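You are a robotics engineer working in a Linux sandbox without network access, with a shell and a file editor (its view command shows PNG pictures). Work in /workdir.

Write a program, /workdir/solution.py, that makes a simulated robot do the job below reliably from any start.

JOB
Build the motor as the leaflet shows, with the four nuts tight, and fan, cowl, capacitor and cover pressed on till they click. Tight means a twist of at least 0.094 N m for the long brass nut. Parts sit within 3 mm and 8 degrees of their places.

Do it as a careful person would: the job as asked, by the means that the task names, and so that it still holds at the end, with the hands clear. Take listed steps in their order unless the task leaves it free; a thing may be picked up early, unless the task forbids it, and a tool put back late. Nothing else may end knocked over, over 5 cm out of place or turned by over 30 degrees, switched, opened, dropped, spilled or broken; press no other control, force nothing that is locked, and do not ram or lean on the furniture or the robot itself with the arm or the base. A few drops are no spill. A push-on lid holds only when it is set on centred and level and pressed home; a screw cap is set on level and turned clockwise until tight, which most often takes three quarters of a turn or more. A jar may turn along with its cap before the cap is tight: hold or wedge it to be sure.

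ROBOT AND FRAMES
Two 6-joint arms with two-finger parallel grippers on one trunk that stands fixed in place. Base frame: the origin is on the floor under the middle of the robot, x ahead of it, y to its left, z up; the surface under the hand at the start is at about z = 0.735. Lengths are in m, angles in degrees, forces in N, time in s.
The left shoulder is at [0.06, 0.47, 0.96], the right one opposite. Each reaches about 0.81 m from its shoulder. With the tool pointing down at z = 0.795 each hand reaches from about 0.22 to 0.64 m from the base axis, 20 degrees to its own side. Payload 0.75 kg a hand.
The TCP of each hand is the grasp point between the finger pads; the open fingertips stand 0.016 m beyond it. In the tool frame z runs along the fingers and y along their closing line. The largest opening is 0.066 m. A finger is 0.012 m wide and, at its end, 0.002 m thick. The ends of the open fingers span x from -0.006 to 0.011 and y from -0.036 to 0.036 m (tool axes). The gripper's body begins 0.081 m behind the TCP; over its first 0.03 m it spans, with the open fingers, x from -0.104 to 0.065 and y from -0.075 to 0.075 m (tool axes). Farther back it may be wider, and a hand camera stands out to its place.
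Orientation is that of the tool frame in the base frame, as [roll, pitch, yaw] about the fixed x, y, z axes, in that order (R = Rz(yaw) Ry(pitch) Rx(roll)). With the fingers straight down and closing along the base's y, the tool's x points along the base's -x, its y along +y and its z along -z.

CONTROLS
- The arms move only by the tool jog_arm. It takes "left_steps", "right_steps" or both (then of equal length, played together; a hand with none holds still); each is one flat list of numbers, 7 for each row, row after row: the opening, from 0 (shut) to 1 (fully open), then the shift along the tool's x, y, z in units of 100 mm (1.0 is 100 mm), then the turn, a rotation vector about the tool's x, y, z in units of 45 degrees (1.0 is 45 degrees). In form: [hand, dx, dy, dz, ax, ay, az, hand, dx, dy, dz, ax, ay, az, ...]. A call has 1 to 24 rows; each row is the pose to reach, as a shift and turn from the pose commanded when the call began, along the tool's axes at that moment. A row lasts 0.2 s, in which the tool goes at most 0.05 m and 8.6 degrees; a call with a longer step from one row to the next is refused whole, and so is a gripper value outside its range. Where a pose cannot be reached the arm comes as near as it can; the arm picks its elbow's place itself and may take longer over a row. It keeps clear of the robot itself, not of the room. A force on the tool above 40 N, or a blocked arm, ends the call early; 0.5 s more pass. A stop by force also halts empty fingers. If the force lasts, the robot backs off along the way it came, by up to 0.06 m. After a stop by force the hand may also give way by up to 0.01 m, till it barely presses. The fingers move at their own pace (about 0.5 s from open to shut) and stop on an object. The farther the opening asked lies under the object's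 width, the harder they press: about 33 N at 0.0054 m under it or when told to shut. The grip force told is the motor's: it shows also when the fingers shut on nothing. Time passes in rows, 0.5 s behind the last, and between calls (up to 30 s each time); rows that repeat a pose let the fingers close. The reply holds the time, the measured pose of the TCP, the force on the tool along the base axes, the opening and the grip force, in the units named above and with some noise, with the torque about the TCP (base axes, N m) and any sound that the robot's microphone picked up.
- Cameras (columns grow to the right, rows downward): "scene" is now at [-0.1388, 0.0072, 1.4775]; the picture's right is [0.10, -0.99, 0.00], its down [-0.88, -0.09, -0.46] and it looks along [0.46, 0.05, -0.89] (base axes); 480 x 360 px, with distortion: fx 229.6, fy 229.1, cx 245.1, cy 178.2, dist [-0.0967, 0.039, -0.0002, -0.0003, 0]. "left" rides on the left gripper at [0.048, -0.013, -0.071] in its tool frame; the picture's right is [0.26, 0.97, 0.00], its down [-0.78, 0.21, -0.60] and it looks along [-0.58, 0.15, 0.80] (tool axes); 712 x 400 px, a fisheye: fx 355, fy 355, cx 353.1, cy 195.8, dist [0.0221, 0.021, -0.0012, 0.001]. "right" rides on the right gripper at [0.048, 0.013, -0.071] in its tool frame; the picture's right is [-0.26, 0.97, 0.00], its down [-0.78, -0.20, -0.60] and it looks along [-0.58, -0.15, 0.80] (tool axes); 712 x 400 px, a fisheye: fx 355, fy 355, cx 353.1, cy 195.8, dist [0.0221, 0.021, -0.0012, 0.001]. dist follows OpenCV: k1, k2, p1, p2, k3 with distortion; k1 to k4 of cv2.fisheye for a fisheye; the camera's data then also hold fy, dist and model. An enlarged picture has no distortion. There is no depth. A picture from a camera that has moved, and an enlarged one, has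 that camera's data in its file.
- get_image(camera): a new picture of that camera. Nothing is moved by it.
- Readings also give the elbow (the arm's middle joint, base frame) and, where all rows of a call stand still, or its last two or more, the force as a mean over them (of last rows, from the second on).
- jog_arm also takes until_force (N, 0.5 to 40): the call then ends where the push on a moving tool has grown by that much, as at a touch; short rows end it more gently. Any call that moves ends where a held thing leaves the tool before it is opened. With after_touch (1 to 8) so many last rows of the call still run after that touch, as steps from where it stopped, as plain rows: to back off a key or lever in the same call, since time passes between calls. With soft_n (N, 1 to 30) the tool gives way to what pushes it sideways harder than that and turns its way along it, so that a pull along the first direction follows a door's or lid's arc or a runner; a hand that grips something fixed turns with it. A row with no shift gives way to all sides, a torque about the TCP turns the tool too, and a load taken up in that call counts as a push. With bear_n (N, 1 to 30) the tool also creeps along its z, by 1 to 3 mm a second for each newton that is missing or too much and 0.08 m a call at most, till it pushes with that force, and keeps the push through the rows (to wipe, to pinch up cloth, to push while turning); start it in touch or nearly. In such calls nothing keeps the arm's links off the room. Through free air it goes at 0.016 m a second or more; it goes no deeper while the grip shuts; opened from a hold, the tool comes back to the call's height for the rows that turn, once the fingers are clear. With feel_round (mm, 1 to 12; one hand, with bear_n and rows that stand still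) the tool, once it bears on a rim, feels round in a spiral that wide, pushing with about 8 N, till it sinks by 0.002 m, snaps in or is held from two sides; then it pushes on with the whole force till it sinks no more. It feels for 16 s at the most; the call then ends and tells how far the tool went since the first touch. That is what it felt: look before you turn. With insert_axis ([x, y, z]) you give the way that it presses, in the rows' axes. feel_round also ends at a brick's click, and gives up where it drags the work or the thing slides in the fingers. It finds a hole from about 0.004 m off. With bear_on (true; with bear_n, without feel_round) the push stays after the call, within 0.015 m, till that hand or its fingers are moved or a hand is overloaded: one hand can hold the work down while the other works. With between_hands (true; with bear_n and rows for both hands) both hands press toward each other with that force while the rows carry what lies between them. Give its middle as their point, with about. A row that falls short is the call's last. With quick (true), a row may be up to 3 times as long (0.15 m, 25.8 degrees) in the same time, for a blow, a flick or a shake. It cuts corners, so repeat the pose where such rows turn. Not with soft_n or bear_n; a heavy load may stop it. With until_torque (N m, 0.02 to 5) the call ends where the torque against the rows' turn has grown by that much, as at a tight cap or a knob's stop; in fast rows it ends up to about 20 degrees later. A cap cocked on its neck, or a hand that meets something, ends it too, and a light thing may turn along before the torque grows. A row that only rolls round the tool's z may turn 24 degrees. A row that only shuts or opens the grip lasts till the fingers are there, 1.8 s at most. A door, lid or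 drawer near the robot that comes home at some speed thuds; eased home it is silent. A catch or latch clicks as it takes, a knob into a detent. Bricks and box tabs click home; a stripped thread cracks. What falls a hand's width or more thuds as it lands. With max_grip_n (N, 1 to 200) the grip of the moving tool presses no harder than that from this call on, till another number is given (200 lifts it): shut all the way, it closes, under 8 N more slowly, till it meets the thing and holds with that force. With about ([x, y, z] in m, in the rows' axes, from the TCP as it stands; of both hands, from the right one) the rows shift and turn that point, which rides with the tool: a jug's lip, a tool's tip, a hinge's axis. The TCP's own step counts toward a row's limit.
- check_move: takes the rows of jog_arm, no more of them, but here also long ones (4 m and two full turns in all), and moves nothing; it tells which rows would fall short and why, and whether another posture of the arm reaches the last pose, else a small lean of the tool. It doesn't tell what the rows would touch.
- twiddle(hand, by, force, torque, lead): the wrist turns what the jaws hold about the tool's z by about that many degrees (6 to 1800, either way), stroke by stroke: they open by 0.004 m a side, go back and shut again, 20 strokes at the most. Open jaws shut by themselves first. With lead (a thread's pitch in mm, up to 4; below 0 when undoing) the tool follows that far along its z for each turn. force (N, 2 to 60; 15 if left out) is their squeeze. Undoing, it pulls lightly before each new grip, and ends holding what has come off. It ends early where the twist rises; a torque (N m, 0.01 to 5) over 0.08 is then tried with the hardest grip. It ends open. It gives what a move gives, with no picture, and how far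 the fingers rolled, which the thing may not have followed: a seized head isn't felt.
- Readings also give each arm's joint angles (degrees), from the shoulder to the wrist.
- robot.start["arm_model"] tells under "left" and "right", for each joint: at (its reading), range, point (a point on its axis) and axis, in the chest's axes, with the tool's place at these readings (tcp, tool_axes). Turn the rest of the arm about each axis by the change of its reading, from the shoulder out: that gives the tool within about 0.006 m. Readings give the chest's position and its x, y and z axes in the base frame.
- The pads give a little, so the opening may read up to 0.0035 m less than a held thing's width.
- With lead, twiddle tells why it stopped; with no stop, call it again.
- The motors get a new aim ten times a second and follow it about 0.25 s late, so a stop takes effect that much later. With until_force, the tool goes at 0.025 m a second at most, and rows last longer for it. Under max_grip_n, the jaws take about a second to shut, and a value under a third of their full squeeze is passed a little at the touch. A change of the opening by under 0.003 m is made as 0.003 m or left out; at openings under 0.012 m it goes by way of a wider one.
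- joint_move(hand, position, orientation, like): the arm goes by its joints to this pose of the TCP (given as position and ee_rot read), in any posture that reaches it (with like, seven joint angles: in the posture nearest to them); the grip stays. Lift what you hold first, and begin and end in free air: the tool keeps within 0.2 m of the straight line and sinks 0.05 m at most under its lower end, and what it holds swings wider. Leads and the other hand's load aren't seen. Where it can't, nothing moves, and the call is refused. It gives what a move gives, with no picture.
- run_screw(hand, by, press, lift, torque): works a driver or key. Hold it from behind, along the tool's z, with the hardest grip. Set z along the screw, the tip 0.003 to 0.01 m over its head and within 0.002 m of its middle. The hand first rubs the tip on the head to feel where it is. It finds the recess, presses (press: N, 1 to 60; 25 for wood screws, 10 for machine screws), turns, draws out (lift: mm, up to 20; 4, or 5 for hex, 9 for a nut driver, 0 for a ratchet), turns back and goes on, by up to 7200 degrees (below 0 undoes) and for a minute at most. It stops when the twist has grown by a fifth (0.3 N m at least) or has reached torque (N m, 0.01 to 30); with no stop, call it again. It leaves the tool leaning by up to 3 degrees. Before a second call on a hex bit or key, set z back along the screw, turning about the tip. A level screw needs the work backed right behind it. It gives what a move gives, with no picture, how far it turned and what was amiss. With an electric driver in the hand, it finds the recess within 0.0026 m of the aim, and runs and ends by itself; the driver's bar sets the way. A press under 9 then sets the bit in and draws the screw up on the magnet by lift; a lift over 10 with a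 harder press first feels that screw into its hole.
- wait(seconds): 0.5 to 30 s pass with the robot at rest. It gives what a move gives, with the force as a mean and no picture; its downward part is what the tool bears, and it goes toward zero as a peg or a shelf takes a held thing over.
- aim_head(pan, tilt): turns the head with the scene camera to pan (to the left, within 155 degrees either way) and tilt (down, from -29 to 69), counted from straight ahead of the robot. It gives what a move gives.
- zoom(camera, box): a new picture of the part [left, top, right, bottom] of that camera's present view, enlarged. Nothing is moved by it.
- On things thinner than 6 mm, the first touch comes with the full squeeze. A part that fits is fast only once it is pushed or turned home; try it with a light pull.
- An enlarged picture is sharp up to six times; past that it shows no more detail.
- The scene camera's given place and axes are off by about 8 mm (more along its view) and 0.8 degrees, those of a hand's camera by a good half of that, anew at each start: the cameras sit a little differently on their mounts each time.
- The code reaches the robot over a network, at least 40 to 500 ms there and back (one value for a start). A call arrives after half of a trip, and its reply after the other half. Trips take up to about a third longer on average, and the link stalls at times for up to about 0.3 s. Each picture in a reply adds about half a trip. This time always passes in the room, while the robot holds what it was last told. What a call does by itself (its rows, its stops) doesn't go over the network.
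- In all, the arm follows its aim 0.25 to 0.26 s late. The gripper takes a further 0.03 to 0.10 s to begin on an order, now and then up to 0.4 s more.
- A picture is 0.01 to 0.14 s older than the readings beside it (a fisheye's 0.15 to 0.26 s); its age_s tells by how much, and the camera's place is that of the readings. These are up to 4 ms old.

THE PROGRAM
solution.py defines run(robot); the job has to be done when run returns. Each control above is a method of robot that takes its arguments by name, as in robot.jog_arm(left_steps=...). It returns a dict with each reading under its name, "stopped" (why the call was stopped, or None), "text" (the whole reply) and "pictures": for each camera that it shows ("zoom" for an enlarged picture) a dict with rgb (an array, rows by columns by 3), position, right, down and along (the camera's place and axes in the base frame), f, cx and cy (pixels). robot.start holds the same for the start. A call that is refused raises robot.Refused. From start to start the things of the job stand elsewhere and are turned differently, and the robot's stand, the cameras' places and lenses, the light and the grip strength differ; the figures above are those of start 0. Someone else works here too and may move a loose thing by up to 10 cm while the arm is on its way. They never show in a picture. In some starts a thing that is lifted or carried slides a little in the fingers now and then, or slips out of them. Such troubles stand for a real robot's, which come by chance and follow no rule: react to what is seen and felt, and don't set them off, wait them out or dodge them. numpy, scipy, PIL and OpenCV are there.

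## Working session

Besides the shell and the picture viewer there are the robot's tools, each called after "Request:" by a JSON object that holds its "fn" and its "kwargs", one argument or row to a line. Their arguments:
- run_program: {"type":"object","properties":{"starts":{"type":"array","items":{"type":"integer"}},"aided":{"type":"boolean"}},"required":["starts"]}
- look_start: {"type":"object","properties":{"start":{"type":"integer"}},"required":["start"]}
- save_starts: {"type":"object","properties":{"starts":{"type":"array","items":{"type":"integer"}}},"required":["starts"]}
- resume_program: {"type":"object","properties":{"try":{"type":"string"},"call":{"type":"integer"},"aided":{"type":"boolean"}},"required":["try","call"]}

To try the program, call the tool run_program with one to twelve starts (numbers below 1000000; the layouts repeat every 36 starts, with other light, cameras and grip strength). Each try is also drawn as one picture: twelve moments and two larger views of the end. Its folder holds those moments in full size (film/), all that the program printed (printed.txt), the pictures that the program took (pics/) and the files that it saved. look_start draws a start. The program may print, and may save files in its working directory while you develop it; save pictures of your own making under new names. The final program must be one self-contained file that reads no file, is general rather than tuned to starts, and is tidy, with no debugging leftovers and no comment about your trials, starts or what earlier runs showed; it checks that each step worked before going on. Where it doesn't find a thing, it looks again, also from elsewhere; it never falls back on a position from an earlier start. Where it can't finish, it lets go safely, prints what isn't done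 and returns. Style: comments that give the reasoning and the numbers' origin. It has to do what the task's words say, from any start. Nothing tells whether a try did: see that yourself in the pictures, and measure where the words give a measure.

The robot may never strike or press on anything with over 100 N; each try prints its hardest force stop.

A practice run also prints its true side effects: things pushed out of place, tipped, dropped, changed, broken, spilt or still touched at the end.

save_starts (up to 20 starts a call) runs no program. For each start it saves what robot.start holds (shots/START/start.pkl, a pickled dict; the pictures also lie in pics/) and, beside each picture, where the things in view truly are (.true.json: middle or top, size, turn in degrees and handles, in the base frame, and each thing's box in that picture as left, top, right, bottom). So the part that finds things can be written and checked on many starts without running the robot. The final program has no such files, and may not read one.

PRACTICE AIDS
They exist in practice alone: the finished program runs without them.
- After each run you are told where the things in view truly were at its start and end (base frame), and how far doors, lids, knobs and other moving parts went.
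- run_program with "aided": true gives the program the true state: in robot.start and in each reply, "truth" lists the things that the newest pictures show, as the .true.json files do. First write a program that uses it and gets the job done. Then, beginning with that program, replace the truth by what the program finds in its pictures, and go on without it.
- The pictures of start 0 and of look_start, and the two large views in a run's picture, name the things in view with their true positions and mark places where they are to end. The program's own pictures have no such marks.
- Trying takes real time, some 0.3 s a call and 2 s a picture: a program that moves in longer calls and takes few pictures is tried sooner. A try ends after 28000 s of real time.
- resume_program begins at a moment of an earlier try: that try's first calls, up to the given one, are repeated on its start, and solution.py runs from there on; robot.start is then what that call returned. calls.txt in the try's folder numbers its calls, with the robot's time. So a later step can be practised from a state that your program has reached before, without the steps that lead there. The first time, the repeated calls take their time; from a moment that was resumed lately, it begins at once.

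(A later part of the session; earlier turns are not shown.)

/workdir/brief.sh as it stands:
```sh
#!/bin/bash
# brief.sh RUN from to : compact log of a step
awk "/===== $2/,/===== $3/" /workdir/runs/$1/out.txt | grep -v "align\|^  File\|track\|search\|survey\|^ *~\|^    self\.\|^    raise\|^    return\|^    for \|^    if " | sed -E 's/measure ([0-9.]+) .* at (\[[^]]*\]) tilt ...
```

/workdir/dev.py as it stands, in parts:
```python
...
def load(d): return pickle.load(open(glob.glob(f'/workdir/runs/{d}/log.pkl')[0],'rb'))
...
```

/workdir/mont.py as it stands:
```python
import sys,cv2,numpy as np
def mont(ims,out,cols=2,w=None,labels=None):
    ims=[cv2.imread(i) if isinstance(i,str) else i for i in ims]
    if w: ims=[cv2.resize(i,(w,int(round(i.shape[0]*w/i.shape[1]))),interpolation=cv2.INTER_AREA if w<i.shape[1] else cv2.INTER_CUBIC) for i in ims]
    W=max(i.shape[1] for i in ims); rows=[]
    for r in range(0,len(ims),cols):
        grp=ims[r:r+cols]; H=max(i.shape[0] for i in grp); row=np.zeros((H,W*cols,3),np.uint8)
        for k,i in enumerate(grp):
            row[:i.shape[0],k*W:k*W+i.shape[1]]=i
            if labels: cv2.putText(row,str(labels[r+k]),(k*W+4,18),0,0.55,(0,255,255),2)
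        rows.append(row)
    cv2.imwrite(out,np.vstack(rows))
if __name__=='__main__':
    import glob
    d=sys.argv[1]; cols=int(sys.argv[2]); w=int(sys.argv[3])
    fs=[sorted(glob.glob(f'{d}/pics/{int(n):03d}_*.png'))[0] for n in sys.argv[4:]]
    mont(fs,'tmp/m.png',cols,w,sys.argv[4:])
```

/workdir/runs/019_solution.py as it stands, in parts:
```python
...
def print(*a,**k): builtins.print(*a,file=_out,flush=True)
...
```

```bash
cd /workdir && ./brief.sh 020_start27 "capacitor" "zzz" 70 | cut -c1-1300; echo; ./brief.sh 020_start27 "cover" "capacitor" 70 | cut -c1-900
```

```text
===== capacitor t=2207 call 1069
plan t=2207 capacitor right lean 50 head -15 cost 7.8|L [(0.87)] [-0.6 1.5 -0.6] at [ -69.3 -323.0 -0.7] tilt 0.2
plan t=2232 capacitor right lean 50 head -15 cost 7.8|G [ 0.6 -0.5 0.6] w 23.6 force 18.0|m 0.8 [ -70.6 -323.9 29.2] 0.4
carry capacitor right lean 50 head -15 cost 3.9|m 0.7 [ 2.7 70.0 56.7] 0.1|m 0.7 [-0.7 71.7 30.1] 0.3|sink [-0.5 72.3 25.4] s1.3 F-3.0 -6.2 2.2|sink [-0.2 72.2 20.9] s1.5 F-3.9 -6.1 2.9|sink [ 1.1 72.5 20.8] s5.8 F-3.8 -6.5 5.8|m 0.6 [-0.9 71.5 52.4] 1.2|m 0.7 [-0.6 72.5 31.0] 0.3|sink [-0.4 72.0 24.9] s-0.1 F-3.1 -6.7 1.9|sink [ 0.1 72.0 20.5] s1.6 F-3.1 -7.6 4.0|sink [ 1.3 72.2 20.0] s5.5 F-5.0 -9.3 6.5|m 0.7 [-3.3 69.1 50.2] 1.9|m 0.6 [ 0.1 72.3 31.6 ] 0.3|sink [ 0.3 72.6 25.7] s0.2 F-3.6 -7.5 1.7|sink [ 1.0 72.7 25.8] s6.0 F-6.1 -10.5 6.1|m 0.8 [-0.0 71.7 52.7] 1.1|m 0.7 [-1.6 71.9 29.5] 0.2|sink [-0.8 74.7 28.5] s5.1 F-0.1 0.1 1.1|sink [ 0.3 74.7 27.5] s10.0 F-2.5 -2.5 5.6|m 0.7 [-3.1 71.4 55.3] 0.7|m 0.6 [ 0.7 73.3 29.0] 0.3|sink [ 1.7 72.4 26.2] s3.2 F-4.6 -9.3 3.0|sink [ 2.9 72.9 26.3] s9.3 F-7.1 -11.2 7.7|m 0.7 [-0.6 71.0 52.1] 1.6|m 0.6 [-0.6 71.0 30.0] 0.1|sink [ 0.2 73.9 27.0] s3.0 F-0.5 -1.4 1.3|sink [ 1.0 73.3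 25.8] s7.8 F-2.5 -3.0 4.4|m 0.7 [-2.0 68.1 53.8] 0.7|m 0.7 [ 1.1 73.1 30.5] 0.3|sink [ 0.6 73.6 26.0] s1.5 F-3.3 -7.6 2.7|sink [ 1.6 73.5 26.1] s6.1 F-6.7 -11.4 7.2|m 0.7 [ 1.7 71.6 52.5] 1.0
t=2380 the capacitor has shifted in the fingers|m 0.7 [ 1.3 71.5 52.2] 3.5
carry capacitor right lean 50 head -7 cost 3.0|m 0.6 [ 1.6 69.9 56.5] 2.1|m 0.7 [-1.1 72.3 31.5] 0.3|m 0.7 [ 0.3 72.0 29.9] 0.2|sink [ 1.0 74.2 27.2] s3.3 F-1.9 -4.4 2.5|sink [ 2.0 74.3 27.2] s9.3 F-5.7 -9.3 7.0|m 0.6 [-0.8 71.0 53.6] 1.5|m 0.7 [ 0.0 71.7 28.9] 0.5|sink [ 0.7 72.4 25.5] s2.6 F-2.7 -6.5 3.1|sink [ 2.0 72.7 25.3] s8.5 F-4.6 -8.8 7.4|m 0.8 [-1.8 71.2 53.0] 0.9|m 0.8 [ 1.2 71.7 29.5] 0.7|sink [ 1.0 72.1 25.8] s2.3 F-3.4 -6.5 3.7|sink [ 2.7 72.4 25.9] s6.1 F-5.3 -10.0 8.1|m 0.7 [-0.5 71.4 52.6] 1.7|m 0.8 [-1.0 71.6 30.9] 0.4|sink [-0.7 72.8 26.0] s1.1 F-1.9 -5.8 2.2|sink [ 0.1 72.3 21.5] s1.5 F-3.7 -6.3 4.2|sink [ 0.7 72.5 21.1] s5.6 F-5.3 -10.2 8.5|m 0.7 [-1.8 71.8 53.0] 0.5|m 0.7 [-0.6 72.6 29.4] 0.6|sink [ 0.1 74.0 26.7] s3.3 F-1.8 -5.9 3.5|sink [ 1.4 73.7 26.1 ] s8.6 F-5.4 -10.0 7.5|m 0.7 [-1.0 72.1 52.4] 0.5|m 0.7 [-0.0 71.2 31.3] 0.5|sink [ 0.8 73.8 28.9] s3.6 F-1.2 -0.6 1.0|sink [ 0.6 72.8 25.5] s6.2 F-5.1 -8.6 7.6|m 0.7 [ 0.6 69.7 52.8] 0.8|m 0.7 [-0.5 72. 30.4] 0.3|sink [-0.7 71.8 24.4] s0.0 F-1.5 -5.3 2.0|sink [-0.1 72.2 22.1] s3.7 F-4.9 -8.5 4.7|sink [ 1.0 72.1 21.8] s9.4 F-4.8 -7.8 8.0|m 0.7 [-1.2 71.4 53.5] 0.9|m 0.8 [-0.7 71.6 29.8] 0.7|sink [-0.1 72.5 24.9] s1.1 F-3.0 -6.1 1.9|sink [ 0.6 72.4 24.8] s5.9 F-4.8 -9.6 6.8|m 0.7 [-0.9 72.4 53.0] 0.3
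t=2578 the capacitor does not go in|m 0.8 [-0.8 72.1 53.0] 1.5
carry capacitor right lean 50 head -15 cost 8.5 -> spot [-120. 60.] ly|m 0.8 [-130.8 62.4 25.9] 15.3|sink [-126.7 61.4 2.4] s1.4 F-1.0 -5.1 2.7|sink [-125.0 63.1 2.1] s2.8 F-1.5 -5.9 5.0|sink [-124.7 63.6 2.2] s5.8 F-2.4 -4.8 5.6
plan t=2608 capacitor left lean 15 head -59 cost 0.3|L [(0.91)] [-3.5 2.8 -0.0] at [-123.5 62.8 -0.0] tilt 0.2
plan t=2622 capacitor left lean 15 head -59 cost 0.3|G [-1.5 0.2 -0.4] w 23.6 force 19.5|m 0.9 [-124.6 63.6 30.7] 0.4
carry capacitor left lean 15 head -59 cost 0.0|m 0.5 [ 0.2 75.6 58.9] 0.9|m 0.5 [ 0.2 75.6 58.9] 0.9|m 0.8 [ 1.3 71.7 31.8] 0.7|m 0.8 [-0.0 72.5 30.5] 0.1|sink [ 0.1 72.2 25.1] s0.6 F0.9 -0.2 1.4|sink [ 0.0 72.0 20.5] s1.4 F-0.5 0.6 3.2|sink [ 0.3 71.7 19.4] s4.9 F-1.8 1.0 6.0|m 0.6 [-1.3 73.5 54.3] 0.4|m 0.5 [ 0.4 71.8 30.6] 1.0|m 0.5 [ 0.4 71.8 30.6] 1.0|sink [-0.1 71.3 25.7 ] s1.0 F-0.6 1.1 5.8|sink [ 1.2 70.2 25.7] s6.1 F-2.1 1.3 8.9|m 0.6 [-2.3 74.4 54.2] 2.4|m 0.6 [ 1.3 71.6 30.8] 0.5|sink [ 0.9 71.6 25.1] s0.3 F-1.4 0.5 9.1|sink [ 1.6 69.6 20.6] s1.5 F2.0 -2.0 2.6|sink [ 1.8 69.4 18.1] s3.5 F-1.5 1.5 6.4|m 0.6 [-1.0 77.4 53.2] 4.1
t=2710 the capacitor has shifted in the fingers|m 0.9 [ 0.4 76.7 54.1] 4.0
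carry capacitor left lean 15 head -51 cost 0.0|m 0.6 [-1.7 73.2 55.1] 0.2|m 0.6 [-1.7 73.2 55.1] 0.2|m 0.6 [-0.6 72.6 28.3 ] 0.9|m 0.6 [-0.6 72.6 28.2] 0.9|m 0.9 [ 0.1 71.3 31.6] 0.5|sink [ 0.3 71.4 25.4] s-0.2 F1.0 -0.8 1.5|sink [ 1.4 70.1 25.4] s6.0 F-1.8 2.1 6.9|m 0.6 [-2.0 74.3 55.3] 1.9|m 0.8 [ 0.4 71.5 30.4] 0.5|sink [ 0.9 71.7 25.9] s1.5 F0.0 0.8 5.7|sink [ 2.0 70.2 26.0] s6.1 F-3.1 2.5 8.1|m 0.6 [-2.9 73.7 54.1 ] 3.4|m 0.8 [ 1.1 72.2 30.9] 0.6|sink [ 1.8 72.2 26.4 ] s1.4 F0.4 0.5 4.2|sink [ 3.1 70.2 26.7] s6.3 F-1.4 1.6 7.4|m 0.5 [-0.5 74.9 53.7] 2.9|m 0.5 [-0.5 74.9 53.7] 3.0
t=2776 the capacitor has shifted in the fingers|m 0.8 [-0.5 74.1 57.1 ] 3.4
carry capacitor left lean 15 head -59 cost 0.1|m 0.6 [-0.3 75.0 53.8] 0.5|m 0.8 [ 1.7 71.0 30.5 ] 0.3|m 0.8 [ 0.0 71.6 30.9] 0.2|sink [-0.7 72.0 24.7] s-0.2 F-0.5 -0.2 2.2|sink [ 0.0 71.7 21.1] s2.4 F-1.4 2.7 5.0|sink [ 0.7 70.9 16.3] s3.6 F-0.5 -0.8 3.1|sink [ 0.6 70.8 13.6] s1.1 F-1.7 1.2 5.5|sink [ 1.0 70.4 13.1] s1.5 F-3.0 1.6 6.6|m 0.7 [ 0.1 71.7 13.0] 1.2
touch t=2832 capacitor left lean 15 head -44 cost 0.3|sink [ 0.3 72.5 13.3 ] s0.8 F0.2 0.2 1.7|sink [ 2.0 70.4 12.9] s5.6 F0.0 1.8 8.7|press 6 [ 1.6 -1.2 5.0] [0.1, 0.0, 9.8]|! jog_arm {'heard': 'snap'}|press 12 [ 0.1 0.9 -0.5] [2.7, -3.2, 12.3]|spri 186, bear 268, stat 486, roto 605, bear 681, shie 763, wash 1019,|calls 1468 real 6428 cpu 321|

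===== cover t=2115 call 1018
plan t=2115 cover right lean 30 head 91 cost 2.1|L [(0.7), (0.64), (0.58)] [ 1.4 2.1 -0.5] at [ 162.3 -297.2 -4.7] tilt
plan t=2127 cover right lean 35 head 91 cost 3.0|G [-1.1 0.3 -0.9 ] w 49.0 force 18.8|m 0.6 [ 155.0 -298.6 24.0] 27.7
carry cover right lean 35 head 91 cost 1.6|m 0.7 [ -1.2 -69.2 62.3] 3.8
t=2154 the cover has shifted in the fingers|m 0.8 [ -1.3 -68.5 62.0] 3.4
carry cover right lean 35 head 90 cost 2.0|m 0.6 [ 0.4 -72.5 63.4] 0.9|m 0.6 [ -0.2 -71.9 36.2] 0.3|sink [ -1.1 -72.2 32.7] s2.5 F-1.3 -0.4 2.0|sink [ -0.0 -71.9 28.6] s1.6 F-1.7 -1.6 2.1|m 0.7 [ 0.6 -71.7 28. ] 0.5
touch t=2176 cover right lean 10 head 90 cost 0.4|sink [ 0.9 -71.9 28.3] s1.8 F0.5 0.4 3.4|sink [ 1.3 -71.6 28.1] s2.1 F-1.3 -1.3 7.7|sink [ 1.3 -71.4 28.0] s4.0 F-3.1 -4.0 8.6|press 6 [1.0 0.3 0.4] [-0.6, -0.9, 9.2]|press 12 [1.0 0.3 0.2] [0.5, 1.6, 15.7]|! jog_arm {'heard': 'snap'}|press 18 [ 0.9 -0.1 -0.5] [1.7, 1.4, 20.2]|===== capacitor t=2207 call 1069|
```

```bash
cd /workdir && for s in 20 21 22 23 24 25 26 28 29 30 31; do echo "--$s $(./brief.sh 020_start$s "capacitor" "zzz" 70 | tail -n +3 | tr '\n' '|' | sed -E 's/ F[^|]*//g; s/sink //g; s/\|press[^|]*//g; s/\|spri.*//; s/! jog_arm//' | cut -c1-1000)"; done
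```

```text
--20 plan t=2225 capacitor right lean 35 head -29 cost 4.4|G [-0.3 0.6 -0.2] w 23.8 force 19.0|m 0.8 [ -19.1 -229.4 33.2] 0.8|carry capacitor right lean 35 head -29 cost 2.2|m 0.8 [-2.1 70.1 58.2] 0.6|m 0.8 [-0.3 71.9 29.4] 0.1|[ 0.2 72.4 23.8] s0.4|[ 0.4 72.1 20.3] s2.4|[ 0.4 72.5 18.7] s6.8|m 0.6 [-1.0 70.3 55.6] 1.4|m 0.6 [ 1.0 72.6 33.2] 1.2|m 0.8 [-0.5 72.0 31.2] 0.6|[-0.6 71.9 24.6] s-0.6|[-0.1 71.9 20. ] s1.3|[ 0.3 72.3 18.7] s4.7|m 0.7 [-1.9 70.1 53.9] 1.0|m 0.8 [ 0.5 71.7 31.6] 0.3|[ 0.5 71.0 26.0] s0.4|[ 0.0 72.0 21.3 ] s1.2|[ 0.3 71.9 19.7] s4.4|[ 0.0 72.4 13.4] s4.1|m 0.7 [ 0.0 71.9 13.5] 0.5|touch t=2331 capacitor right lean 20 head -14 cost 1.2|[-0.8 70.4 13.0] s-1.5|[ 1.9 71.9 12.8] s5.8|m 0.7 [-0.0 72.0 9.3] 2.3|touch t=2367 capacitor right lean 20 head -14 cost 1.2|[ 0.3 72.7 9.5] s1.1|[ 0.5 72.6 9.5] s3.2| {'heard': 'snap'}
--21 plan t=2706 capacitor left lean 45 head -129 cost 5.3|G [-0.1 -0.3 -0.1] w 23.8 force 17.3|m 0.9 [ 5.3 -223.7 23.1] 0.2|carry capacitor left lean 45 head -136 cost 1.9|m 0.7 [-1.4 73.7 53.1] 0.4|m 0.7 [ 0.2 71.5 31.5] 0.3|[-0.1 71.6 25.9] s0.4|[ 0.1 72.0 20.9 ] s1.0|[ 0.0 72. 13.8] s-1.0|[-0.1 71.9 13.4] s1.6|m 0.7 [ 0.0 71.9 13.8] 0.3|touch t=2775 capacitor left lean 0 head -91 cost 0.2|[ 1.3 70.9 13.6] s2.8|[ 3.0 69.6 13.0] s8.2| {'heard': 'snap'}
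--22 plan t=2719 capacitor right lean 5 head 60 cost 3.5 -> spot [-120. 60.|G [1.7 0.4 1.5] w 23.8 force 17.1|m 0.9 [ 27.4 -148.6 24.3 ] 0.4|carry capacitor right lean 5 head 60 cost 3.5 -> spot [-120. 60.] lyin|m 0.8 [-120.5 61.8 20.7] 0.2|[-119.8 61.8 -0.1] s2.3|[-119.6 62.1 -0.2] s4.5|plan t=2774 capacitor left lean 20 head -52 cost 0.5|L [(0.94)] [ 3.6 2.3 -0.1] at [-116.3 62.3 -0.1] tilt 0.2|plan t=2787 capacitor left lean 20 head -52 cost 0.5|G [-0.8 0.9 -0.7] w 23.8 force 17.4|m 0.9 [-116.9 64.2 27.2] 0.1|carry capacitor left lean 20 head -52 cost 0.0|m 0.8 [-0.9 71.8 56.9] 0.3|m 0.8 [-0.1 71.3 30.4] 0.1|[ 0.2 71.3 25.1] s0.7|[ 1.3 70.3 25.4] s6.2|m 0.8 [-1.3 73.8 57.6] 2.0|m 0.8 [ 0.7 72.2 29.6] 0.3|[ 0.1 71.8 22.8] s-0.7|[ 0.8 71.2 20.6] s3.7|[ 1.3 70.7 14.2] s3.3|[ 1.6 70.5 14.0] s1.8|[ 1.8 70.2 13.8] s3.6|m 0.8 [-0.1 72.1 14.2] 3.1|touch t=2851 capacitor left lean 25 head -44 cost 0.7|[-0.1 71.5 13.3] s1.5|[ 1.3 70.3 13.2] s5.9| {'heard': 'snap'}
--23 plan t=2790 capacitor right lean 0 head 60 cost 3.2 -> spot [-120. 20.|G [ 1.4 -0.1 -0.2] w 23.6 force 19.2|m 0.9 [-162.0 -333.5 31.3] 0.6|carry capacitor right lean 0 head 60 cost 3.2 -> spot [-120. 20.] lyin|m 0.9 [-121.7 18.4 27.6 ] 0.4|[-121.3 20.3 1.2] s1.3|[-121.0 20.5 -0.1] s2.3|[-120.7 20.9 -0.1] s4.6|plan t=2849 capacitor left lean 5 head -82 cost 0.2|L [(0.92)] [ 0.1 0.5 -0.1] at [-119.8 20.5 -0.1] tilt 0.1|plan t=2863 capacitor left lean 5 head -82 cost 0.2|G [ 0.4 -0.0 0.7] w 23.6 force 17.2|m 0.9 [-119.2 20.9 28.6] 0.3|carry capacitor left lean 5 head -82 cost 0.1|m 0.5 [-1.0 69.8 58.5] 0.8|m 0.5 [-1.0 69.8 58.5] 0.8|m 0.9 [-0.1 72.8 27.8] 0.7|[-0.2 72.3 23.4] s1.6|[ 0. 71.8 19.9] s2.5|[-0.0 71.8 13.4] s2.0|m 0.8 [ 0.0 72.0 13.7 ] 0.6|touch t=2914 capacitor left lean 5 head -90 cost 0.2|[ 0.5 71.6 13.8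] s2.0|[ 1.7 70.9 13.5] s5.7| {'heard': 'snap'}
--24 plan t=3096 capacitor left lean 20 head -60 cost 0.5|G [-0.5 -0.1 -0.0] w 23.8 force 16.0|m 0.9 [-130.7 -100.4 25.1] 0.7|carry capacitor left lean 20 head -52 cost 0.0|m 0.8 [-5.6 72.5 52.7] 0.6|m 0.8 [-0.2 72.3 30.1 ] 0.1|[ 0.4 72.2 25.2] s1.1|[ 1.0 71.1 21.9] s2.7|[ 1.2 70.4 15.6] s2.4|[ 1.4 70.3 13.7] s1.3|[ 1.4 70.0 12.8] s2.4|m 0.8 [-0.0 72.1 13.3] 2.5|touch t=3159 capacitor left lean 5 head -90 cost 0.2|[ 0.2 71.5 13.5] s0.8|[ 0.7 70.9 13.2] s5.7| {'heard': 'snap'}
--25 plan t=2536 capacitor right lean 0 head -90 cost 3.7|G [ 0.6 -0.8 0.1] w 23.8 force 19.6|m 0.9 [ -86.5 -246.2 27.3] 0.8|carry capacitor right lean 0 head -90 cost 3.9|m 0.9 [-1.7 71.7 55.3 ] 0.3|m 0.9 [-0.1 72.5 30.5] 0.3|[-0.1 72.1 23.0] s-1.5|[ 0.0 72.0 20.0] s3.0|[ 0.0 72.0 14.2] s3.2|[ 0.2 72.1 13.5] s1.3|m 0.7 [ 0.2 72.2 13.5] 0.3|touch t=2590 capacitor left lean 20 head -52 cost 0.6|[ 0.6 71.8 12.9] s0.7|[ 1.8 69.7 12.9] s5.9| {'heard': 'snap'}
--26 plan t=3144 capacitor right lean 0 head 60 cost 3.1 -> spot [-120. 0.]|G [0.4 0.4 0.0] w 23.8 force 19.8|m 0.9 [ -68.9 -328.8 30.3] 0.3|carry capacitor right lean 0 head 60 cost 3.1 -> spot [-120. 0.] lying|m 0.9 [-124.5 -3.7 24.6] 0.2|[-123.5 -2.8 -0.5] s1.4|[-123.1 -1.9 -0.4] s2.1|[-122.8 -1.4 -0.4] s4.2|plan t=3196 capacitor left lean 5 head -83 cost 0.1|L [(0.93)] [-0.3 -0.5 -0.1] at [-120.3 -0.5 -0.1] tilt 0.2|plan t=3210 capacitor left lean 5 head -83 cost 0.1|G [-1.1 0.9 -0.4] w 23.8 force 19.9|m 0.9 [-122.8 -1.9 26.4] 0.1|carry capacitor left lean 5 head -83 cost 0.1|m 0.7 [ 0.0 70.5 55.7] 0.4|m 0.8 [ 0.3 72.9 29.5] 0.1|m 0.8 [-0.3 71.9 31.0] 0.4|[-0.2 72.1 25.6] s0.7|[ 0.1 72.0 21.4] s1.7|[-0.0 72.2 15.4] s0.1|[ 0.2 72.2 13.7] s1.3|[ 0.3 72.0 13.2] s2.8|m 0.8 [ 0.0 72.0 13.2] 0.8|touch t=3292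 capacitor left lean 5 head -90 cost 0.2|[-0.1 71.2 13.2] s3.6|[ 1.6 69.4 12.4] s8.7| {'heard': 'snap'}
--28 plan t=2912 capacitor right lean 35 head -30 cost 3.8|G [0.1 0.7 0.2] w 23.8 force 19.6|m 0.9 [ -70.8 -297.3 29.5] 0.3|carry capacitor right lean 35 head -30 cost 1.5|m 0.8 [-1.8 73.6 55.6] 0.5|m 0.8 [-0.2 72.3 30.5] 0.2|[-0.1 72.5 25.4] s0.9|[-0.2 72.1 20.9] s1.5|[-0.0 72.1 19.8] s4.9|m 0.7 [ 0.4 72.1 54.4] 0.2|m 0.8 [-0.5 72.2 30.0] 0.5|[-0.3 71.7 25.1] s1.1|[-0.0 72.2 20.7] s1.6|[ 0.0 72.0 14.0] s-0.7|[ 0.0 72.2 13.2] s1.2|m 0.7 [ 0.0 72.0 13.5] 0.4|touch t=2988 capacitor right lean 15 head -7 cost 1.0|[ 1.4 72.2 13.3] s1.8|[ 2.3 72.8 12.9] s5.6| {'heard': 'snap'}
--29 plan t=3800 capacitor right lean 35 head -29 cost 4.5|G [0.2 0.3 0.6] w 23.6 force 17.5|m 0.8 [ -87.5 -168.1 29.4] 0.5|carry capacitor right lean 35 head -29 cost 2.1|m 0.6 [ 1.5 69.5 57.3] 0.4|m 0.6 [ 0.2 72.0 31.0] 0.3|[-0.0 72.5 24.6] s-0.4|[-0.0 72.2 21.6] s3.0|[ 0.0 72.4 19.9] s7.2|m 0.8 [ 1.7 70.2 54.3] 0.4|m 0.7 [ 0.1 72.6 30.9] 0.4|[-0.5 72.1 25.2] s0.3|[-0.1 71.9 20.2] s0.9|[ 0.0 72.1 14.0] s-0.2|[ 0.1 72.2 13.8] s1.8|[ 0.1 72.2 13.6] s3.6|[ 0.1 72.0 13.4] s5.4|m 0.7 [-0.0 72.1 13.3] 0.4|touch t=3881 capacitor left lean 25 head -51 cost 0.7|[ 0.9 70.0 12.7] s1.0|[ 2.1 68.4 12.4] s5.7| {'heard': 'snap'}
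--30 plan t=2651 capacitor right lean 0 head 60 cost 3.3 -> spot [-120. -80|G [-0.3 0.0 -1.4] w 23.8 force 17.6|m 0.9 [ 38.2 -340.7 30.4] 0.3|carry capacitor right lean 0 head 60 cost 3.3 -> spot [-120. -80.] lyi|m 0.8 [-122.7 -79.4 27.3] 0.1|[-121.1 -80.8 -0.5] s0.4|[-121.0 -80.6 -0.7] s1.8|[-120.9 -80.4 -0.7] s3.8|plan t=2698 capacitor left lean 5 head -83 cost 0.3|L [(0.93)] [ 0.9 -0.2 0.1] at [-119.0 -80.2 0.1] tilt 0.1|plan t=2710 capacitor left lean 5 head -83 cost 0.3|G [-0.7 0.4 -1.1] w 23.8 force 17.3|m 0.9 [-120.4 -81.3 32.2] 0.5|carry capacitor left lean 5 head -83 cost 0.2|m 0.8 [ 2.4 72.3 59.9] 0.3|m 0.8 [ 0.6 72.1 30.8] 0.3|[ 0.3 71.9 24.5] s-0.3|[ 0.3 71.9 22.1] s3.6|m 0.9 [ 2.0 72.1 58.0] 0.3|m 0.8 [ 0.2 72.5 30.5] 0.5|[ 0.0 71.9 24.3] s-0.2|[ 0.1 71.9 20.4] s2.1|[-0.0 72.0 14.2] s-0.2|[ 0.0 71.9 13.9] s1.7|[ 0.1 71.7 13.4] s3.2|m 0.8 [ 0. 72.1 14.4] 0.4|touch t=2783 capacitor left lean 0 head -91 cost 0.3|[ 1.5 72.2 14.1] s1.8|[ 3.7 70.5 13.4] s5.3| {'heard': 'snap'}
--31 plan t=2604 capacitor right lean 0 head 60 cost 3.2 -> spot [-120. -40|G [ 0.7 -0.5 0.6 ] w 23.6 force 19.8|m 0.9 [-130.1 -340.7 28.6] 0.3|carry capacitor right lean 0 head 60 cost 3.2 -> spot [-120. -40.] lyi|m 0.9 [-122.2 -40.2 23.1] 0.2|[-122.9 -40.0 -0.2] s2.2|[-122.8 -39.8 -0.2] s4.5|plan t=2653 capacitor left lean 5 head -83 cost 0.2|L [(0.95)] [-0.7 -0.3 -0.1] at [-120.7 -40.3 -0.1] tilt 0.2|plan t=2666 capacitor left lean 5 head -83 cost 0.2|G [ 1.7 -0.4 0.5] w 23.6 force 19.5|m 0.9 [-123.7 -41.3 27.6] 0.2|carry capacitor left lean 5 head -75 cost 0.1|m 0.8 [-1.3 74.2 55.4] 0.6|m 0.8 [-0.3 71.6 30.8 ] 0.2|[-0.1 71.3 25.4] s0.6|[-0.1 72.1 20.7 ] s1.3|[ 0.1 71.9 14.2] s-0.5|[ 0.0 72.0 13.4 ] s1.2|m 0.7 [-0.1 72.3 13.6] 0.5|touch t=2705 capacitor left lean 0 head -91 cost 0.2|[ 0.1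 71.3 13. ] s2.2|[ 1.7 70.1 12.6] s5.7| {'heard': 'snap'}
```

```bash
cd /workdir && ./brief.sh 020_start23 "lower" "stator" 80 | cut -c1-1000; echo; ./brief.sh 020_start27 "stator" "rotor" 80 | cut -c1-1000; echo; ./brief.sh 020_start22 "lower" "stator" 80 | cut -c1-700;  echo; ./brief.sh 020_start25 "lower" "stator" 80 | cut -c1-700; echo;  ./brief.sh 020_start29 "stator" "rotor" 80 | cut -c1-700
```

```text
===== lower bearing t=170 call 96
plan t=170 bearing left lean 40 head -45 cost 6.1|L [(0.85)] [ 0.3 -0.5 -0.0] at [-124.6 279.4 5.9] tilt 0.1
plan t=194 bearing left lean 40 head -45 cost 6.1|G [0.3 0.0 0.3] w 24.7 force 33.3|m 0.8 [-124.9 278.9 36.8] 0.5
carry bearing left lean 40 head -45 cost 3.8|m 0.8 [-1.4 -0.5 76.2] 0.2|m 0.7 [ 0.1 0.9 52.7] 0.2|m 0.7 [-0.1 -0.1 53.9] 0.3|m 0.8 [ 0.0 -0.6 50.9] 0.6|m 0.8 [ 0.3 -0.5 50.6] 1.6|m 0.4 [ 0.7 -0.5 47.8] 5.0|m 0.8 [ 0.5 -0.5 48.1] 14.1|m 0.7 [ 0.5 -0.7 77.8] 13.7
t=266 the bearing has shifted in the fingers|m 0.8 [ 0.1 -0.6 79.2] 13.6
carry bearing left lean 40 head -45 cost 3.8|m 0.7 [-0.4 2.4 77.4] 0.6
t=296 something is in the left hand's way|m 0.7 [ 3.1 3.0 116.8] 0.2
carry bearing left lean 40 head -45 cost 9.7 -> spot [-20. 180.] lying False til|m 0.8 [-22.5 182.8 26.7] 14.9|sink [-21.9 181.9 0.2] s-0.1 F-1.9 0.8 4.5
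plan t=329 bearing left lean 40 head -45 cost 5.9|L [(0.83)] [0.1 0.9 0.3] at [-19.8 180.9 0.3] tilt 0.6
plan t=341 bearing left lean 40 head -45 cost 5.9|G [-0.5 0.4 -1. ] w 23.9 force 32.9|m 0.8 [-21.4 183.6 28.7] 1.3
carry bearing left lean 40 head -45 cost 2.8|m 0.8 [ 0.3 0.5 74.3] 0.5|m 0.7 [ 0.5 0.0 53.9] 0.4|m 0.8 [ 0.0 0.6 46.5] 0.3|! jog_arm {'stopped in row 4 (left hand)': 'the held thing left the tool; the co|m 0.8 [-0.0 0.5 43.3] 0.3|===== stator t=408 call 216|

===== stator t=268 call 136
plan t=268 stator left lean 45 head -90 cost 4.6|L [(0.66), (0.59), (0.51), (0.54)] [ 0.7 -0.5 -0.1] at [-14.8 194.0 -0.6] tilt 0
plan t=296 stator left lean 45 head -90 cost 4.6|G [-0.1 0.3 -1.9] w 59.5 force 33.0|m 0.7 [-12.1 192.1 34.6] 0.9
carry stator left lean 45 head -90 cost 1.6|m 0.1 [ 9.0 -7.0 119.4] 4.3|m 0.6 [ 10.5 -27.2 118.9] 22.3
t=343 the stator has shifted in the fingers|m 0.8 [ 12.0 -27.9 152.3] 22.8
carry stator left lean 45 head -90 cost 1.6|m 0.7 [ 2.9 1.1 85.5] 0.8
t=374 something is in the left hand's way|m 0.8 [ 0.6 9.1 125.2] 0.8
carry stator left lean 45 head -60 cost 3.7 -> spot [-120. 60.] lying False tilt|m 0.8 [-118.3 55.8 30.9] 1.0|sink [-118.7 58.9 0.8] s-0.7 F-0.4 -0.1 -4.6|sink [-118.4 58.0 -0.0] s2.5 F-0.9 2.1 -1.1|sink [-117.2 56.3 -0.0] s4.9 F-1.5 3.3 2.5
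plan t=411 stator right lean 15 head 82 cost 0.7|L [(0.84)] [ 2.1 -1.9 -0.4] at [-117.8 58.0 -0.4] tilt 0.1
plan t=424 stator right lean 15 head 82 cost 0.7|G [-0.0 0.0 -1.1 ] w 59.5 force 33.1|m 0.8 [-117.1 56.5 29.3] 0.3
carry stator right lean 15 head 90 cost 0.5|m 0.7 [ 0.8 -0.1 80.5] 0.6|m 0.7 [-0.3 0.3 49.8] 0.6|sink [-0.0 1.3 45.2] s1.4 F0.6 0.7 -2.9|sink [-0.4 0.4 41.6] s0.5 F-0.2 -0.4 -0.2|m 0.8 [-0.4 -0.2 41.7] 0.2|===== rotor t=486 call 234|

===== lower bearing t=166 call 98
plan t=166 bearing left lean 40 head -45 cost 3.8|L [(0.8)] [ 0.5 -0.8 -0.0] at [-124.4 219.1 5.9] tilt 0.2
plan t=187 bearing left lean 40 head -45 cost 3.8|G [ 0.3 0.4 -0.2] w 24.1 force 30.1|m 0.7 [-124.7 220.9 35.3] 0.4
carry bearing left lean 40 head -45 cost 1.4|m 0.7 [ 1.4 -0.0 77.4] 0.4|m 0.7 [ 0.4 -0.4 54.3] 0.1|m 0.8 [ 0.3 -0.9 50.9] 0.6|m 0.8 [ 0.6 -0.8 50.5] 2.7|m 0.8 [ 0.9 -0.9 49.6] 8.3|m 0.8 [ 0.9 -0.0 76.8] 9.9
t=236 the bearing has shifted in the fingers|m 0.7 [ 0.0 -0.0 77.6] 9.9
carry bearing left lean 40 head -45 cost 1.4|m 0.7 [ 0.7 0.7 76.1] 0.0|m 0.8 [ 0.2 -0. 54.6] 0.3|m 0.8 [ 0.3 0.4 47.1] 0.1|m 0.9 [ 0.2 0.2 43.3] 0.2|===== stator t=271 call 159|

===== lower bearing t=159 call 104
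plan t=159 bearing left lean 40 head -45 cost 4.0|L [(0.8)] [1.1 0.9 0.2] at [-123.8 280.9 6.2] tilt 0.5
plan t=184 bearing left lean 40 head -45 cost 4.0|G [-0.3 -0. 0.0] w 24.8 force 32.6|m 0.8 [-124.1 280.1 35.9] 0.2
carry bearing left lean 40 head -45 cost 1.0|m 0.6 [ 0.4 0.0 77.8] 1.0|m 0.7 [-0.3 -0.1 53.5] 0.7|m 0.8 [ 0.0 -0.5 51.0] 0.3|m 0.3 [-0.4 0.6 47.3] 2.1|m 0.8 [ 0.6 -0.5 48.1] 14.4|m 0.8 [ 0.8 -0.4 77.0] 15.3
t=229 the bearing has shifted in the fingers|m 0.8 [-0.1 0.2 78.5] 15.0
carry bearing left lean 40 head -45 cost 1.0|m 0.7 [ 2.6 -1.6 70.0] 1.8|m 0.7 [ 1.9 -2.8 59.9] 0.9|m 0.7 [ 0.2 -0.0 53.4] 0.4|m 0.8 [-0.1 0.6 47.4] 0.0|m 0.8 [ 0.1 0.1 43.4 ] 0.6|===== stator t=294 call 188|

===== stator t=290 call 144
plan t=290 stator left lean 50 head -90 cost 9.4 drag [-77.9 17.8 0. ]|L [(0.65), (0.59), (0.09), (0.53)] [-1.0 -0.1 -1.1] at [158.1 202.6 -1.9] tilt 2
plan t=324 stator left lean 50 head -90 cost 9.5 drag [-78.0 17.6 0. ]|G [-0.8 -0.0 -0.8] w 59.7 force 29.8|! jog_arm {'stopped in row 8 (left hand)': 'the held thing left the tool; the co
t=355 the stator has slipped out of the fingers
plan t=399 stator left lean 25 head -60 cost 4.5 drag [-32.9 22.6 0. ] -> spot [|L [(0.76)] [-0.5 -0.5 -0.0] at [135.4 210.6 -0.7 ] tilt 0.4
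plan t=423 stator left lean 25 head -60 cost 4.5 drag [-32.9 22.7 0. ] -> spot [|G [ 0.2 -0.1 -1.3] w 59.8 force 30.2|m 0.8 [101.6 234.3 27.4] 0.5
carry stator left lean 25 head -60 cost 3.1 -> spot [-120. 80.] lying False tilt|m 0.8 [-120.1 79.0 27.3] 0.5|sink [-118.8 78.5 0.1] s0.7 F-0.4 -0.5 -4.6|sink [-118.4 78.2 -0.3] s2.1 F-0.7 1.9 0.7|sink [-118.0 77.3 -0.3] s4.2 F-1.0 3.0 2.9
plan t=476 stator right lean 5 head 82 cost 0.1|L [(0.92)] [ 1.4 -2.0 -0.3] at [-118.6 77.9 -0.3] tilt 0.1
plan t=486 stator right lean 5 head 82 cost 0.1|G [ 0.4 0.2 -1.3] w 59.7 force 29.4|m 0.9 [-119.4 77.8 27.5] 0.2
carry stator right lean 5 head 83 cost 0.1|m 0.9 [ 1.3 0.6 77.7] 0.5|m 0.8 [-0.4 -0.4 48.8] 0.4|sink [-0.4 0.1 43.3] s0.5 F0.5 0.5 -4.2|sink [-0.5 0.1 42.1] s1.0 F-1.3 -1.5 -1.9|m 0.8 [-0.2 -0.3 41.7] 0.3|===== rotor t=537 call 237|
```

```bash
cd /workdir && grep -l "slipped out" runs/0{16,17,18,19,20}_start*/out.txt | while read f; do echo "$f: $(grep -B3 'slipped out' $f | grep -v '^ *File\|raise\|Trouble' | cut -c1-90 | tr -s ' ' | tr '\n' '|' | cut -c1-420)"; done; cat trk.py; grep -n "search\|survey" runs/020_start29/out.txt | cut -c1-420 | head -8; cat tmp/rpa.txt tmp/rpb.txt | grep "^020" | cut -c1-100 | tail -n +6
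```

```text
runs/018_start0/out.txt:  grip [-0.34 -0.4 0.14] [ 0.38 -0.02 -0.15] width 0.0 force 24.8| measure 0.00 [0. 0. 0.] [-0. 0. 0.] at [ 152.9 -259.93 31.66] tilt 0.1| measure 0.00 [0. 0. 0.] [-0. -0. 0.] at [ 152.9 -259.93 31.66] tilt 0.1| t=1447 the fan has slipped out of the fingers|--| align 0.63 0.64 [0.33 0.36 0.28] [0.44 0.26 0.19]| measure 0.27 [ 3.48 3.67 -0.45] [-0.38 0.16 -0.08] at [ 5.37 3.23 173.95] tilt 0.6| measure 0.29 [ 4.66 2.79
runs/018_start1/out.txt:  measure 0.95 [0.49 0.07 0.2 ] [-0.02 0.21 0. ] at [-123.91 220.17 37.76] tilt 0.1| carry bearing left lean 20 head -45 cost 0.0| ! jog_arm {'heard': 'thud', 'stopped in row 6 (left hand)': 'the held thing left the to| t=396 the bearing has slipped out of the fingers|--| grip [ 0.85 1.06 -2.49] [-1.09 -0.41 -0.76] width 0.0 force 23.5| measure 0.24 [-2.17 -1.56 -0.2 ] [-1.15 0.42 0.6 ] at [ -15.73 -220.64 22.71] tilt
runs/018_start10/out.txt:  grip [-0.67 -0.48 -0.67] [ 0.71 -0.47 -0.04] width 0.0 force 25.4| measure 0.27 [0.25 0.58 0.38] [-0.08 -1.18 0.94] at [ -19.2 -188.5 29.37] tilt 1.7| measure 0.27 [0.31 0.51 0.37] [-0.18 -1.4 0.96] at [ -19.14 -188.56 29.36] tilt 1.9| t=1176 the fan has slipped out of the fingers|--| grip [-0.48 1.16 3.27] [ 0.15 -0.23 0.04] width 0.0 force 23.0| measure 0.22 [-0.45 -0.51 -0.17] [-0.09 -1.01 0. ] at [ -19.74 -179.6
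runs/018_start12/out.txt:  carry fan right lean 40 head 63 cost 3.3 -> spot [-130. 40.] lying False tilt 0 ahead | measure 0.02 [ 0.06 0.05 -0.02] [ 0. -0.01 -0.04] at [-128.51 39.56 26.77] tilt | measure 0.02 [ 0.01 0.25 -0.04] [-0.02 -0.03 -0.13] at [-128.57 39.76 26.75] tilt | t=1057 the fan has slipped out of the fingers|--| grip [0.59 0.02 0.73] [ 0.09 -0.24 0.27] width 0.0 force 25.8| measure 0.46 [-5.5 -1.67 -4.89] [-4.3 -0.31 -0.23] a
runs/018_start13/out.txt:  measure 0.79 [ 0.1 -1.13 0.15] [-0.01 -0.22 0. ] at [-123.39 280.17 34.94] tilt | carry bearing left lean 40 head -52 cost 0.0| ! jog_arm {'heard': 'thud', 'stopped in row 5 (left hand)': 'the held thing left the to| t=392 the bearing has slipped out of the fingers|--| grip [-0.68 -0.35 1.74] [-0.15 0.09 -0.24] width 0.0 force 26.0| measure 0.17 [-0.65 0.51 -0.22] [-0.14 -0.08 0. ] at [ 15.7 -140.09 28.31] tilt | me
runs/018_start2/out.txt:  grip [0.1 0.09 1.36] [ 0.4 -0.02 -0.05] width 0.0 force 21.9| measure 0.19 [ 0.77 -0.8 -0.23] [-0.42 0.49 0.3 ] at [ 96.18 -137.92 26.2 ] tilt | measure 0.24 [ 0.69 -1.16 -0.3 ] [-0.84 0.86 0.11] at [ 96.11 -138.27 26.13] tilt | t=1648 the fan has slipped out of the fingers|--| grip [ 0.59 -0.94 0.06] [ 0.28 -0.15 -0.13] width 0.0 force 21.5| measure 0.25 [ 0.41 -0.09 0.29] [0.02 0.89 0.02] at [ 103.6 -129.9 27.65] 
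runs/018_start3/out.txt:  ! jog_arm {'stops so far': 1}| measure 0.21 [ 1.79 -0.07 0.38] [-0.06 1.84 -0. ] at [-143.01 -375.31 31.8 ] tilt | measure 0.21 [ 1.76 -0.1 0.4 ] [-0.15 1.96 -0. ] at [-143.03 -375.34 31.82] tilt | t=1143 the fan has slipped out of the fingers|--| ! jog_arm {'stops so far': 1}| measure 0.21 [ 0.03 -0.21 0.33] [0.16 0.26 0. ] at [-142.39 -380.2 31.19] tilt 0.2| measure 0.25 [-0.12 -0.25 0.32] [ 0.03 0.23 -0. ] at [-1
runs/018_start5/out.txt:  grip [-1.04 -0.25 1.88] [-0.15 -0.26 -0.06] width 0.0 force 21.7| measure 0.26 [-0.54 -0.11 0.07] [-0.22 0.4 0.99] at [-135.99 -21. 31.61] tilt | measure 0.26 [-0.77 -0.15 0.21] [-0.1 0.55 1. ] at [-136.22 -21.04 31.75] tilt | t=1167 the fan has slipped out of the fingers|--| grip [ 0.05 -0.92 1.89] [ 0.13 -0.13 0.22] width 0.0 force 21.2| measure 0.12 [-0.08 -0.39 -0.22] [ 0.15 -0.03 0.39] at [-122.58 -16.74 31.19]
runs/018_start6/out.txt:  grip [-1.31 -0.63 3.1 ] [-0.05 -0.01 -0.05] width 0.0 force 26.1| measure 0.33 [ 0.69 -1.42 0.75] [ 0.58 0.02 -0.11] at [ 42.43 -261.48 33.74] tilt | measure 0.27 [ 0.77 -1.39 0.74] [ 0.65 -0.26 -0.27] at [ 42.5 -261.45 33.73] tilt | t=1235 the fan has slipped out of the fingers|--| align 0.66 0.65 [ 0.47 0.44 -0.04] [ 0.48 0.54 -0.01]| measure 0.11 [-0.18 1.59 -4.99] [ 0.56 -2.15 -0.88] at [ -0.51 3.82 167.76] tilt
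runs/018_start7/out.txt:  grip [2.57 0.43 1.31] [ 0.07 0.13 -0.01] width 0.0 force 25.8| measure 0.10 [-0.36 0.21 -0.3 ] [-0.09 -0.25 0. ] at [ 126.67 -129.84 27.06] tilt | measure 0.14 [-0.62 -0.41 -0.43] [-0.22 -0.23 -0.21] at [ 126.42 -130.47 26.93] tilt | t=1560 the fan has slipped out of the fingers|--| grip [ 0.37 -1.51 1.61] [-0.17 -0.09 -0.02] width 0.0 force 26.4| measure 0.32 [-1.05 -0.11 -0.39] [ 2.63 0.53 -1.98] at [ 135.43 -127.
runs/018_start8/out.txt:  plan t=292 rotor left lean 25 head -53 cost 1.3| grip [-1.27 0.03 0.38] [ 0.01 -0.02 -0.08] width 9.4 force 32.8| ! jog_arm {'stopped in row 7 (left hand)': 'the held thing left the tool; the commanded| t=301 the rotor has slipped out of the fingers|--| measure 0.89 [-1.75 0.18 -0.28] [-0.6 0.04 -0. ] at [-133.76 -295.41 35.86] tilt | carry washer right lean 20 head 46 cost 0.0| ! jog_arm {'stopped in row 22 (right 
runs/019_start11/out.txt:  measure 0.81 [ 0.47 -0.83 -0.5 ] [1.89 0.9 0.45] at [-132.73 41.45 29.21] tilt 1.7| carry nut left lean 10 head -38 cost 0.0| ! jog_arm {'heard': 'thud', 'stopped in row 5 (left hand)': 'the held thing left the to| t=2713 the nut has slipped out of the fingers|
runs/019_start17/out.txt:  measure 0.49 [ 2.8 -0.45 0.12] [ 1.44 -1.33 0.23] at [171.64 9.66 18.91] tilt 21.| carry top end shield left lean 55 head -76 cost 4.1 -> spot [ -40. -180.] lying False ti| ! jog_arm {'stopped in row 10 (left hand)': 'the held thing left the tool; the commande| t=304 the top end shield has slipped out of the fingers|--| plan t=699 stator left lean 15 head -90 cost 0.5| grip [ 0.03 0.03 -1.27] [-0.21 0.21 -0.19] widt
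runs/019_start42/out.txt:  measure 0.77 [ 0.31 0. -0.36] [ 0.02 -0.24 -0. ] at [ 2.44 1.5 75.39] tilt 0.8| t=391 something is in the left hand's way| ! jog_arm {'heard': 'thud', 'stopped in row 17 (left hand)': 'the held thing left the t| t=400 the stator has slipped out of the fingers|
runs/019_start43/out.txt:  plan t=2221 washer right lean 40 head 45 cost 4.1| grip [-0.06 0.73 -0.43] [-0.08 0.25 -0.03] width 12.8 force 10.9| ! jog_arm {'stopped in row 4 (right hand)': 'the held thing left the tool; the commande| t=2236 the washer has slipped out of the fingers|
runs/019_start9/out.txt:  plan t=2157 washer left lean 20 head -60 cost 15.0 -> spot [-120. 40.] lying False til| grip [ 4.24 1.29 -1.75] [-0.15 0.44 0.18] width 18.7 force 8.9| ! jog_arm {'stopped in row 3 (left hand)': 'the held thing left the tool; the commanded| t=2184 the washer has slipped out of the fingers|
runs/020_start28/out.txt:  measure 0.94 [0.51 0.01 0.02] [ 0.08 -0.25 -0. ] at [ 35.26 -240.25 27.77] tilt 0.5| carry cowl right lean 5 head 37 cost 0.0| ! jog_arm {'stopped in row 5 (right hand)': 'the held thing left the tool; the commande| t=2631 the cowl has slipped out of the fingers|
runs/020_start29/out.txt:  plan t=324 stator left lean 50 head -90 cost 9.5 drag [-78.02 17.67 0. ]| grip [-0.82 -0.07 -0.87] [ 0.07 -0.23 -0.14] width 59.7 force 29.8| ! jog_arm {'stopped in row 8 (left hand)': 'the held thing left the tool; the commanded| t=355 the stator has slipped out of the fingers|
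"""python3 trk.py RUN name i0 i1: truth of named things (mm, rel. motor) + gripper widths"""
import sys,pickle,glob,numpy as np
log,notes=pickle.load(open(glob.glob(f'/workdir/runs/{sys.argv[1]}')[-1]+'/log.pkl','rb'))
M=np.array([t for t in log[0][2]['truth'] if 'wave' in t['name']][0]['centre'])+[0.125,-0.16,-0.009]
for i in range(int(sys.argv[3]),int(sys.argv[4])+1):
    m,k,r=log[i]
    if m in('zoom','get_image'): continue
    x=[(*np.round((np.array(t['centre'])-M)*1000).astype(int).tolist(),t['tilt']) for t in r.get('truth',[]) if sys.argv[2] in t['name']]
    print(i,m[:4],'%.0f'%r['time_s'],''.join(s[0].upper() for s in('left','right') if k.get(s+'_steps')),'w %.1f %.1f'%(r['left_gripper_width']*1000,r['right_gripper_width']*1000),x,r.get('heard',''),r.get('stopped') or '')
14:  search top end shield [-165.01  -86.87   11.86]
15:  search rotor [101.88 374.58  15.22]
16:  search patch of the bench [-100.  330.    0.]
17:survey: missing [] [('stato', [159, 203, -1], 20), ('cowl', [144, -301, 0], 0), ('cover', [-50, -330, 0], 2), ('fan', [-153, -93, 0], 0), ('capac', [-82, -172, 0], 1), ('nut', [94, -30, 0], 1), ('nut', [-12, -153, 0], 1), ('nut', [128, -368, 0], 1), ('nut', [59, -161, 0], 1), ('beari', [-125, 220, 6], 0), ('beari', [-125, 280, 6], 0), ('sling', [85, 280, 6], 0), ('wave ', [-125, 160, 8], 0), ('washe', [-130, -150,
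63:  search top end shield [119.79  85.05  11.61]
64:  search rotor [ 65.69 357.75  63.31]
65:survey: missing [] [('stato', [136, 211, -1], 1), ('cowl', [144, -301, 0], 0), ('cover', [-50, -330, 0], 2), ('fan', [-153, -93, 0], 0), ('capac', [-82, -172, 0], 1), ('nut', [94, -30, 0], 1), ('nut', [-12, -153, 0], 1), ('nut', [128, -368, 0], 1), ('nut', [59, -161, 0], 1), ('beari', [-125, 220, 6], 0), ('sling', [85, 280, 6], 0), ('washe', [-130, -150, 8], 0), ('washe', [-130, -198, 8], 0), ('washe', [-130, -246
246:  search nut [ 94.08 -29.92   8.88]
020_start23 0 145 the bearing has shifted in the fingers
020_start23 1 159 something is in the left hand's way
020_start23 2 1111 no nut is to be had
020_start23 3 1122 no nut is to be had
020_start23 4 1133 no nut is to be had
020_start21 0 1035 no nut is to be had
020_start21 1 1046 no nut is to be had
020_start21 2 1057 no nut is to be had
020_start21 3 1068 no nut is to be had
020_start21 4 1079 no nut is to be had
020_start29 0 156 the stator has slipped out of the fingers
```

```bash
cd /workdir && cat tmp/t8.py; python3 - <<'E'
from dev import *
log,notes=load('020_start26')
for t in log[0][2]['truth'][:22]: print(str(t)[:210])
E
```

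```text
# head survey regression on the first survey of the 019 runs
from dev import *
import builtins,sys,dev
dev.print=lambda *a,**k:None
for run in RUNS:
    log,notes=load2(run)
    class Rb:
        start=log[0][2]; i=0
        class Refused(Exception): pass
        def note(s,*a,**k): pass
        def __getattr__(s,n):
            def f(**k):
                Rb.i+=1
                while log[Rb.i][0]!=n or (n in('zoom','get_image') and log[Rb.i][1]['camera']!='scene'): Rb.i+=1
                rep=dict(log[Rb.i][2])
                if rep.get('pictures'): rep['pictures']={c:{**p,'rgb':p['rgb']} for c,p in rep['pictures'].items()}
                return rep
            return f
    link=Link(Rb()); h=Head(link); b=Bench(h.stand); t=time.time()
    hints=Search(b,h.views()).run([Part(kind,pose(np.array(at)*MM)) for kind,at in NESTS],0.45)
    builtins.print(run,'%.0f s'%(time.time()-t),'missing',[k.name for k in KIT if b.missing(k)],'tilted',[(p.kind.name,round(tilt_of(p.pose)/DEG)) for p in b.parts if tilt_of(p.pose)>5*DEG],'hints',len(hints))
{'name': 'wave spring', 'centre': [0.317, 0.16, 0.756], 'size': [0.026, 0.026, 0.002], 'yaw': -90.0, 'tilt': 0, 'foot_top_z': [0.755, 0.757]}
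{'name': 'small ball bearing', 'centre': [0.317, 0.22, 0.757], 'size': [0.026, 0.026, 0.008], 'yaw': -90.0, 'tilt': 0, 'foot_top_z': [0.753, 0.761]}
{'name': 'small ball bearing', 'centre': [0.317, 0.28, 0.757], 'size': [0.026, 0.026, 0.008], 'yaw': -90.0, 'tilt': 0, 'foot_top_z': [0.753, 0.761]}
{'name': 'small stator', 'centre': [0.476, 0.159, 0.783], 'size': [0.06, 0.06, 0.072], 'yaw': -114.0, 'tilt': 0, 'foot_top_z': [0.747, 0.819]}
{'name': 'small rotor', 'centre': [0.573, 0.345, 0.81], 'size': [0.031, 0.031, 0.127], 'yaw': 143.0, 'tilt': 0, 'foot_top_z': [0.747, 0.874]}
{'name': 'top end shield', 'centre': [0.307, -0.051, 0.759], 'size': [0.072, 0.072, 0.024], 'yaw': -32.0, 'tilt': 0, 'foot_top_z': [0.747, 0.771]}
{'name': 'tie rod washer', 'centre': [0.312, -0.15, 0.756], 'size': [0.015, 0.015, 0.002], 'yaw': -90.0, 'tilt': 0, 'foot_top_z': [0.755, 0.757]}
{'name': 'tie rod washer', 'centre': [0.312, -0.198, 0.756], 'size': [0.015, 0.015, 0.002], 'yaw': -90.0, 'tilt': 0, 'foot_top_z': [0.755, 0.757]}
{'name': 'tie rod washer', 'centre': [0.312, -0.246, 0.756], 'size': [0.015, 0.015, 0.002], 'yaw': -90.0, 'tilt': 0, 'foot_top_z': [0.755, 0.757]}
{'name': 'tie rod washer', 'centre': [0.312, -0.294, 0.756], 'size': [0.015, 0.015, 0.002], 'yaw': -90.0, 'tilt': 0, 'foot_top_z': [0.755, 0.757]}
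{'name': 'slinger ring', 'centre': [0.527, 0.28, 0.755], 'size': [0.02, 0.02, 0.005], 'yaw': -90.0, 'tilt': 0, 'foot_top_z': [0.753, 0.758]}
{'name': 'long brass nut', 'centre': [0.562, 0.055, 0.756], 'size': [0.013, 0.015, 0.018], 'yaw': 142.0, 'tilt': 0, 'foot_top_z': [0.747, 0.765]}
{'name': 'long brass nut', 'centre': [0.296, -0.381, 0.756], 'size': [0.013, 0.015, 0.018], 'yaw': 97.0, 'tilt': 0, 'foot_top_z': [0.747, 0.765]}
{'name': 'long brass nut', 'centre': [0.292, -0.349, 0.756], 'size': [0.013, 0.015, 0.018], 'yaw': -33.0, 'tilt': 0, 'foot_top_z': [0.747, 0.765]}
{'name': 'long brass nut', 'centre': [0.459, -0.166, 0.756], 'size': [0.013, 0.015, 0.018], 'yaw': -122.0, 'tilt': 0, 'foot_top_z': [0.747, 0.765]}
{'name': 'cooling fan', 'centre': [0.545, -0.193, 0.754], 'size': [0.05, 0.05, 0.014], 'yaw': -49.0, 'tilt': 0, 'foot_top_z': [0.747, 0.761]}
```

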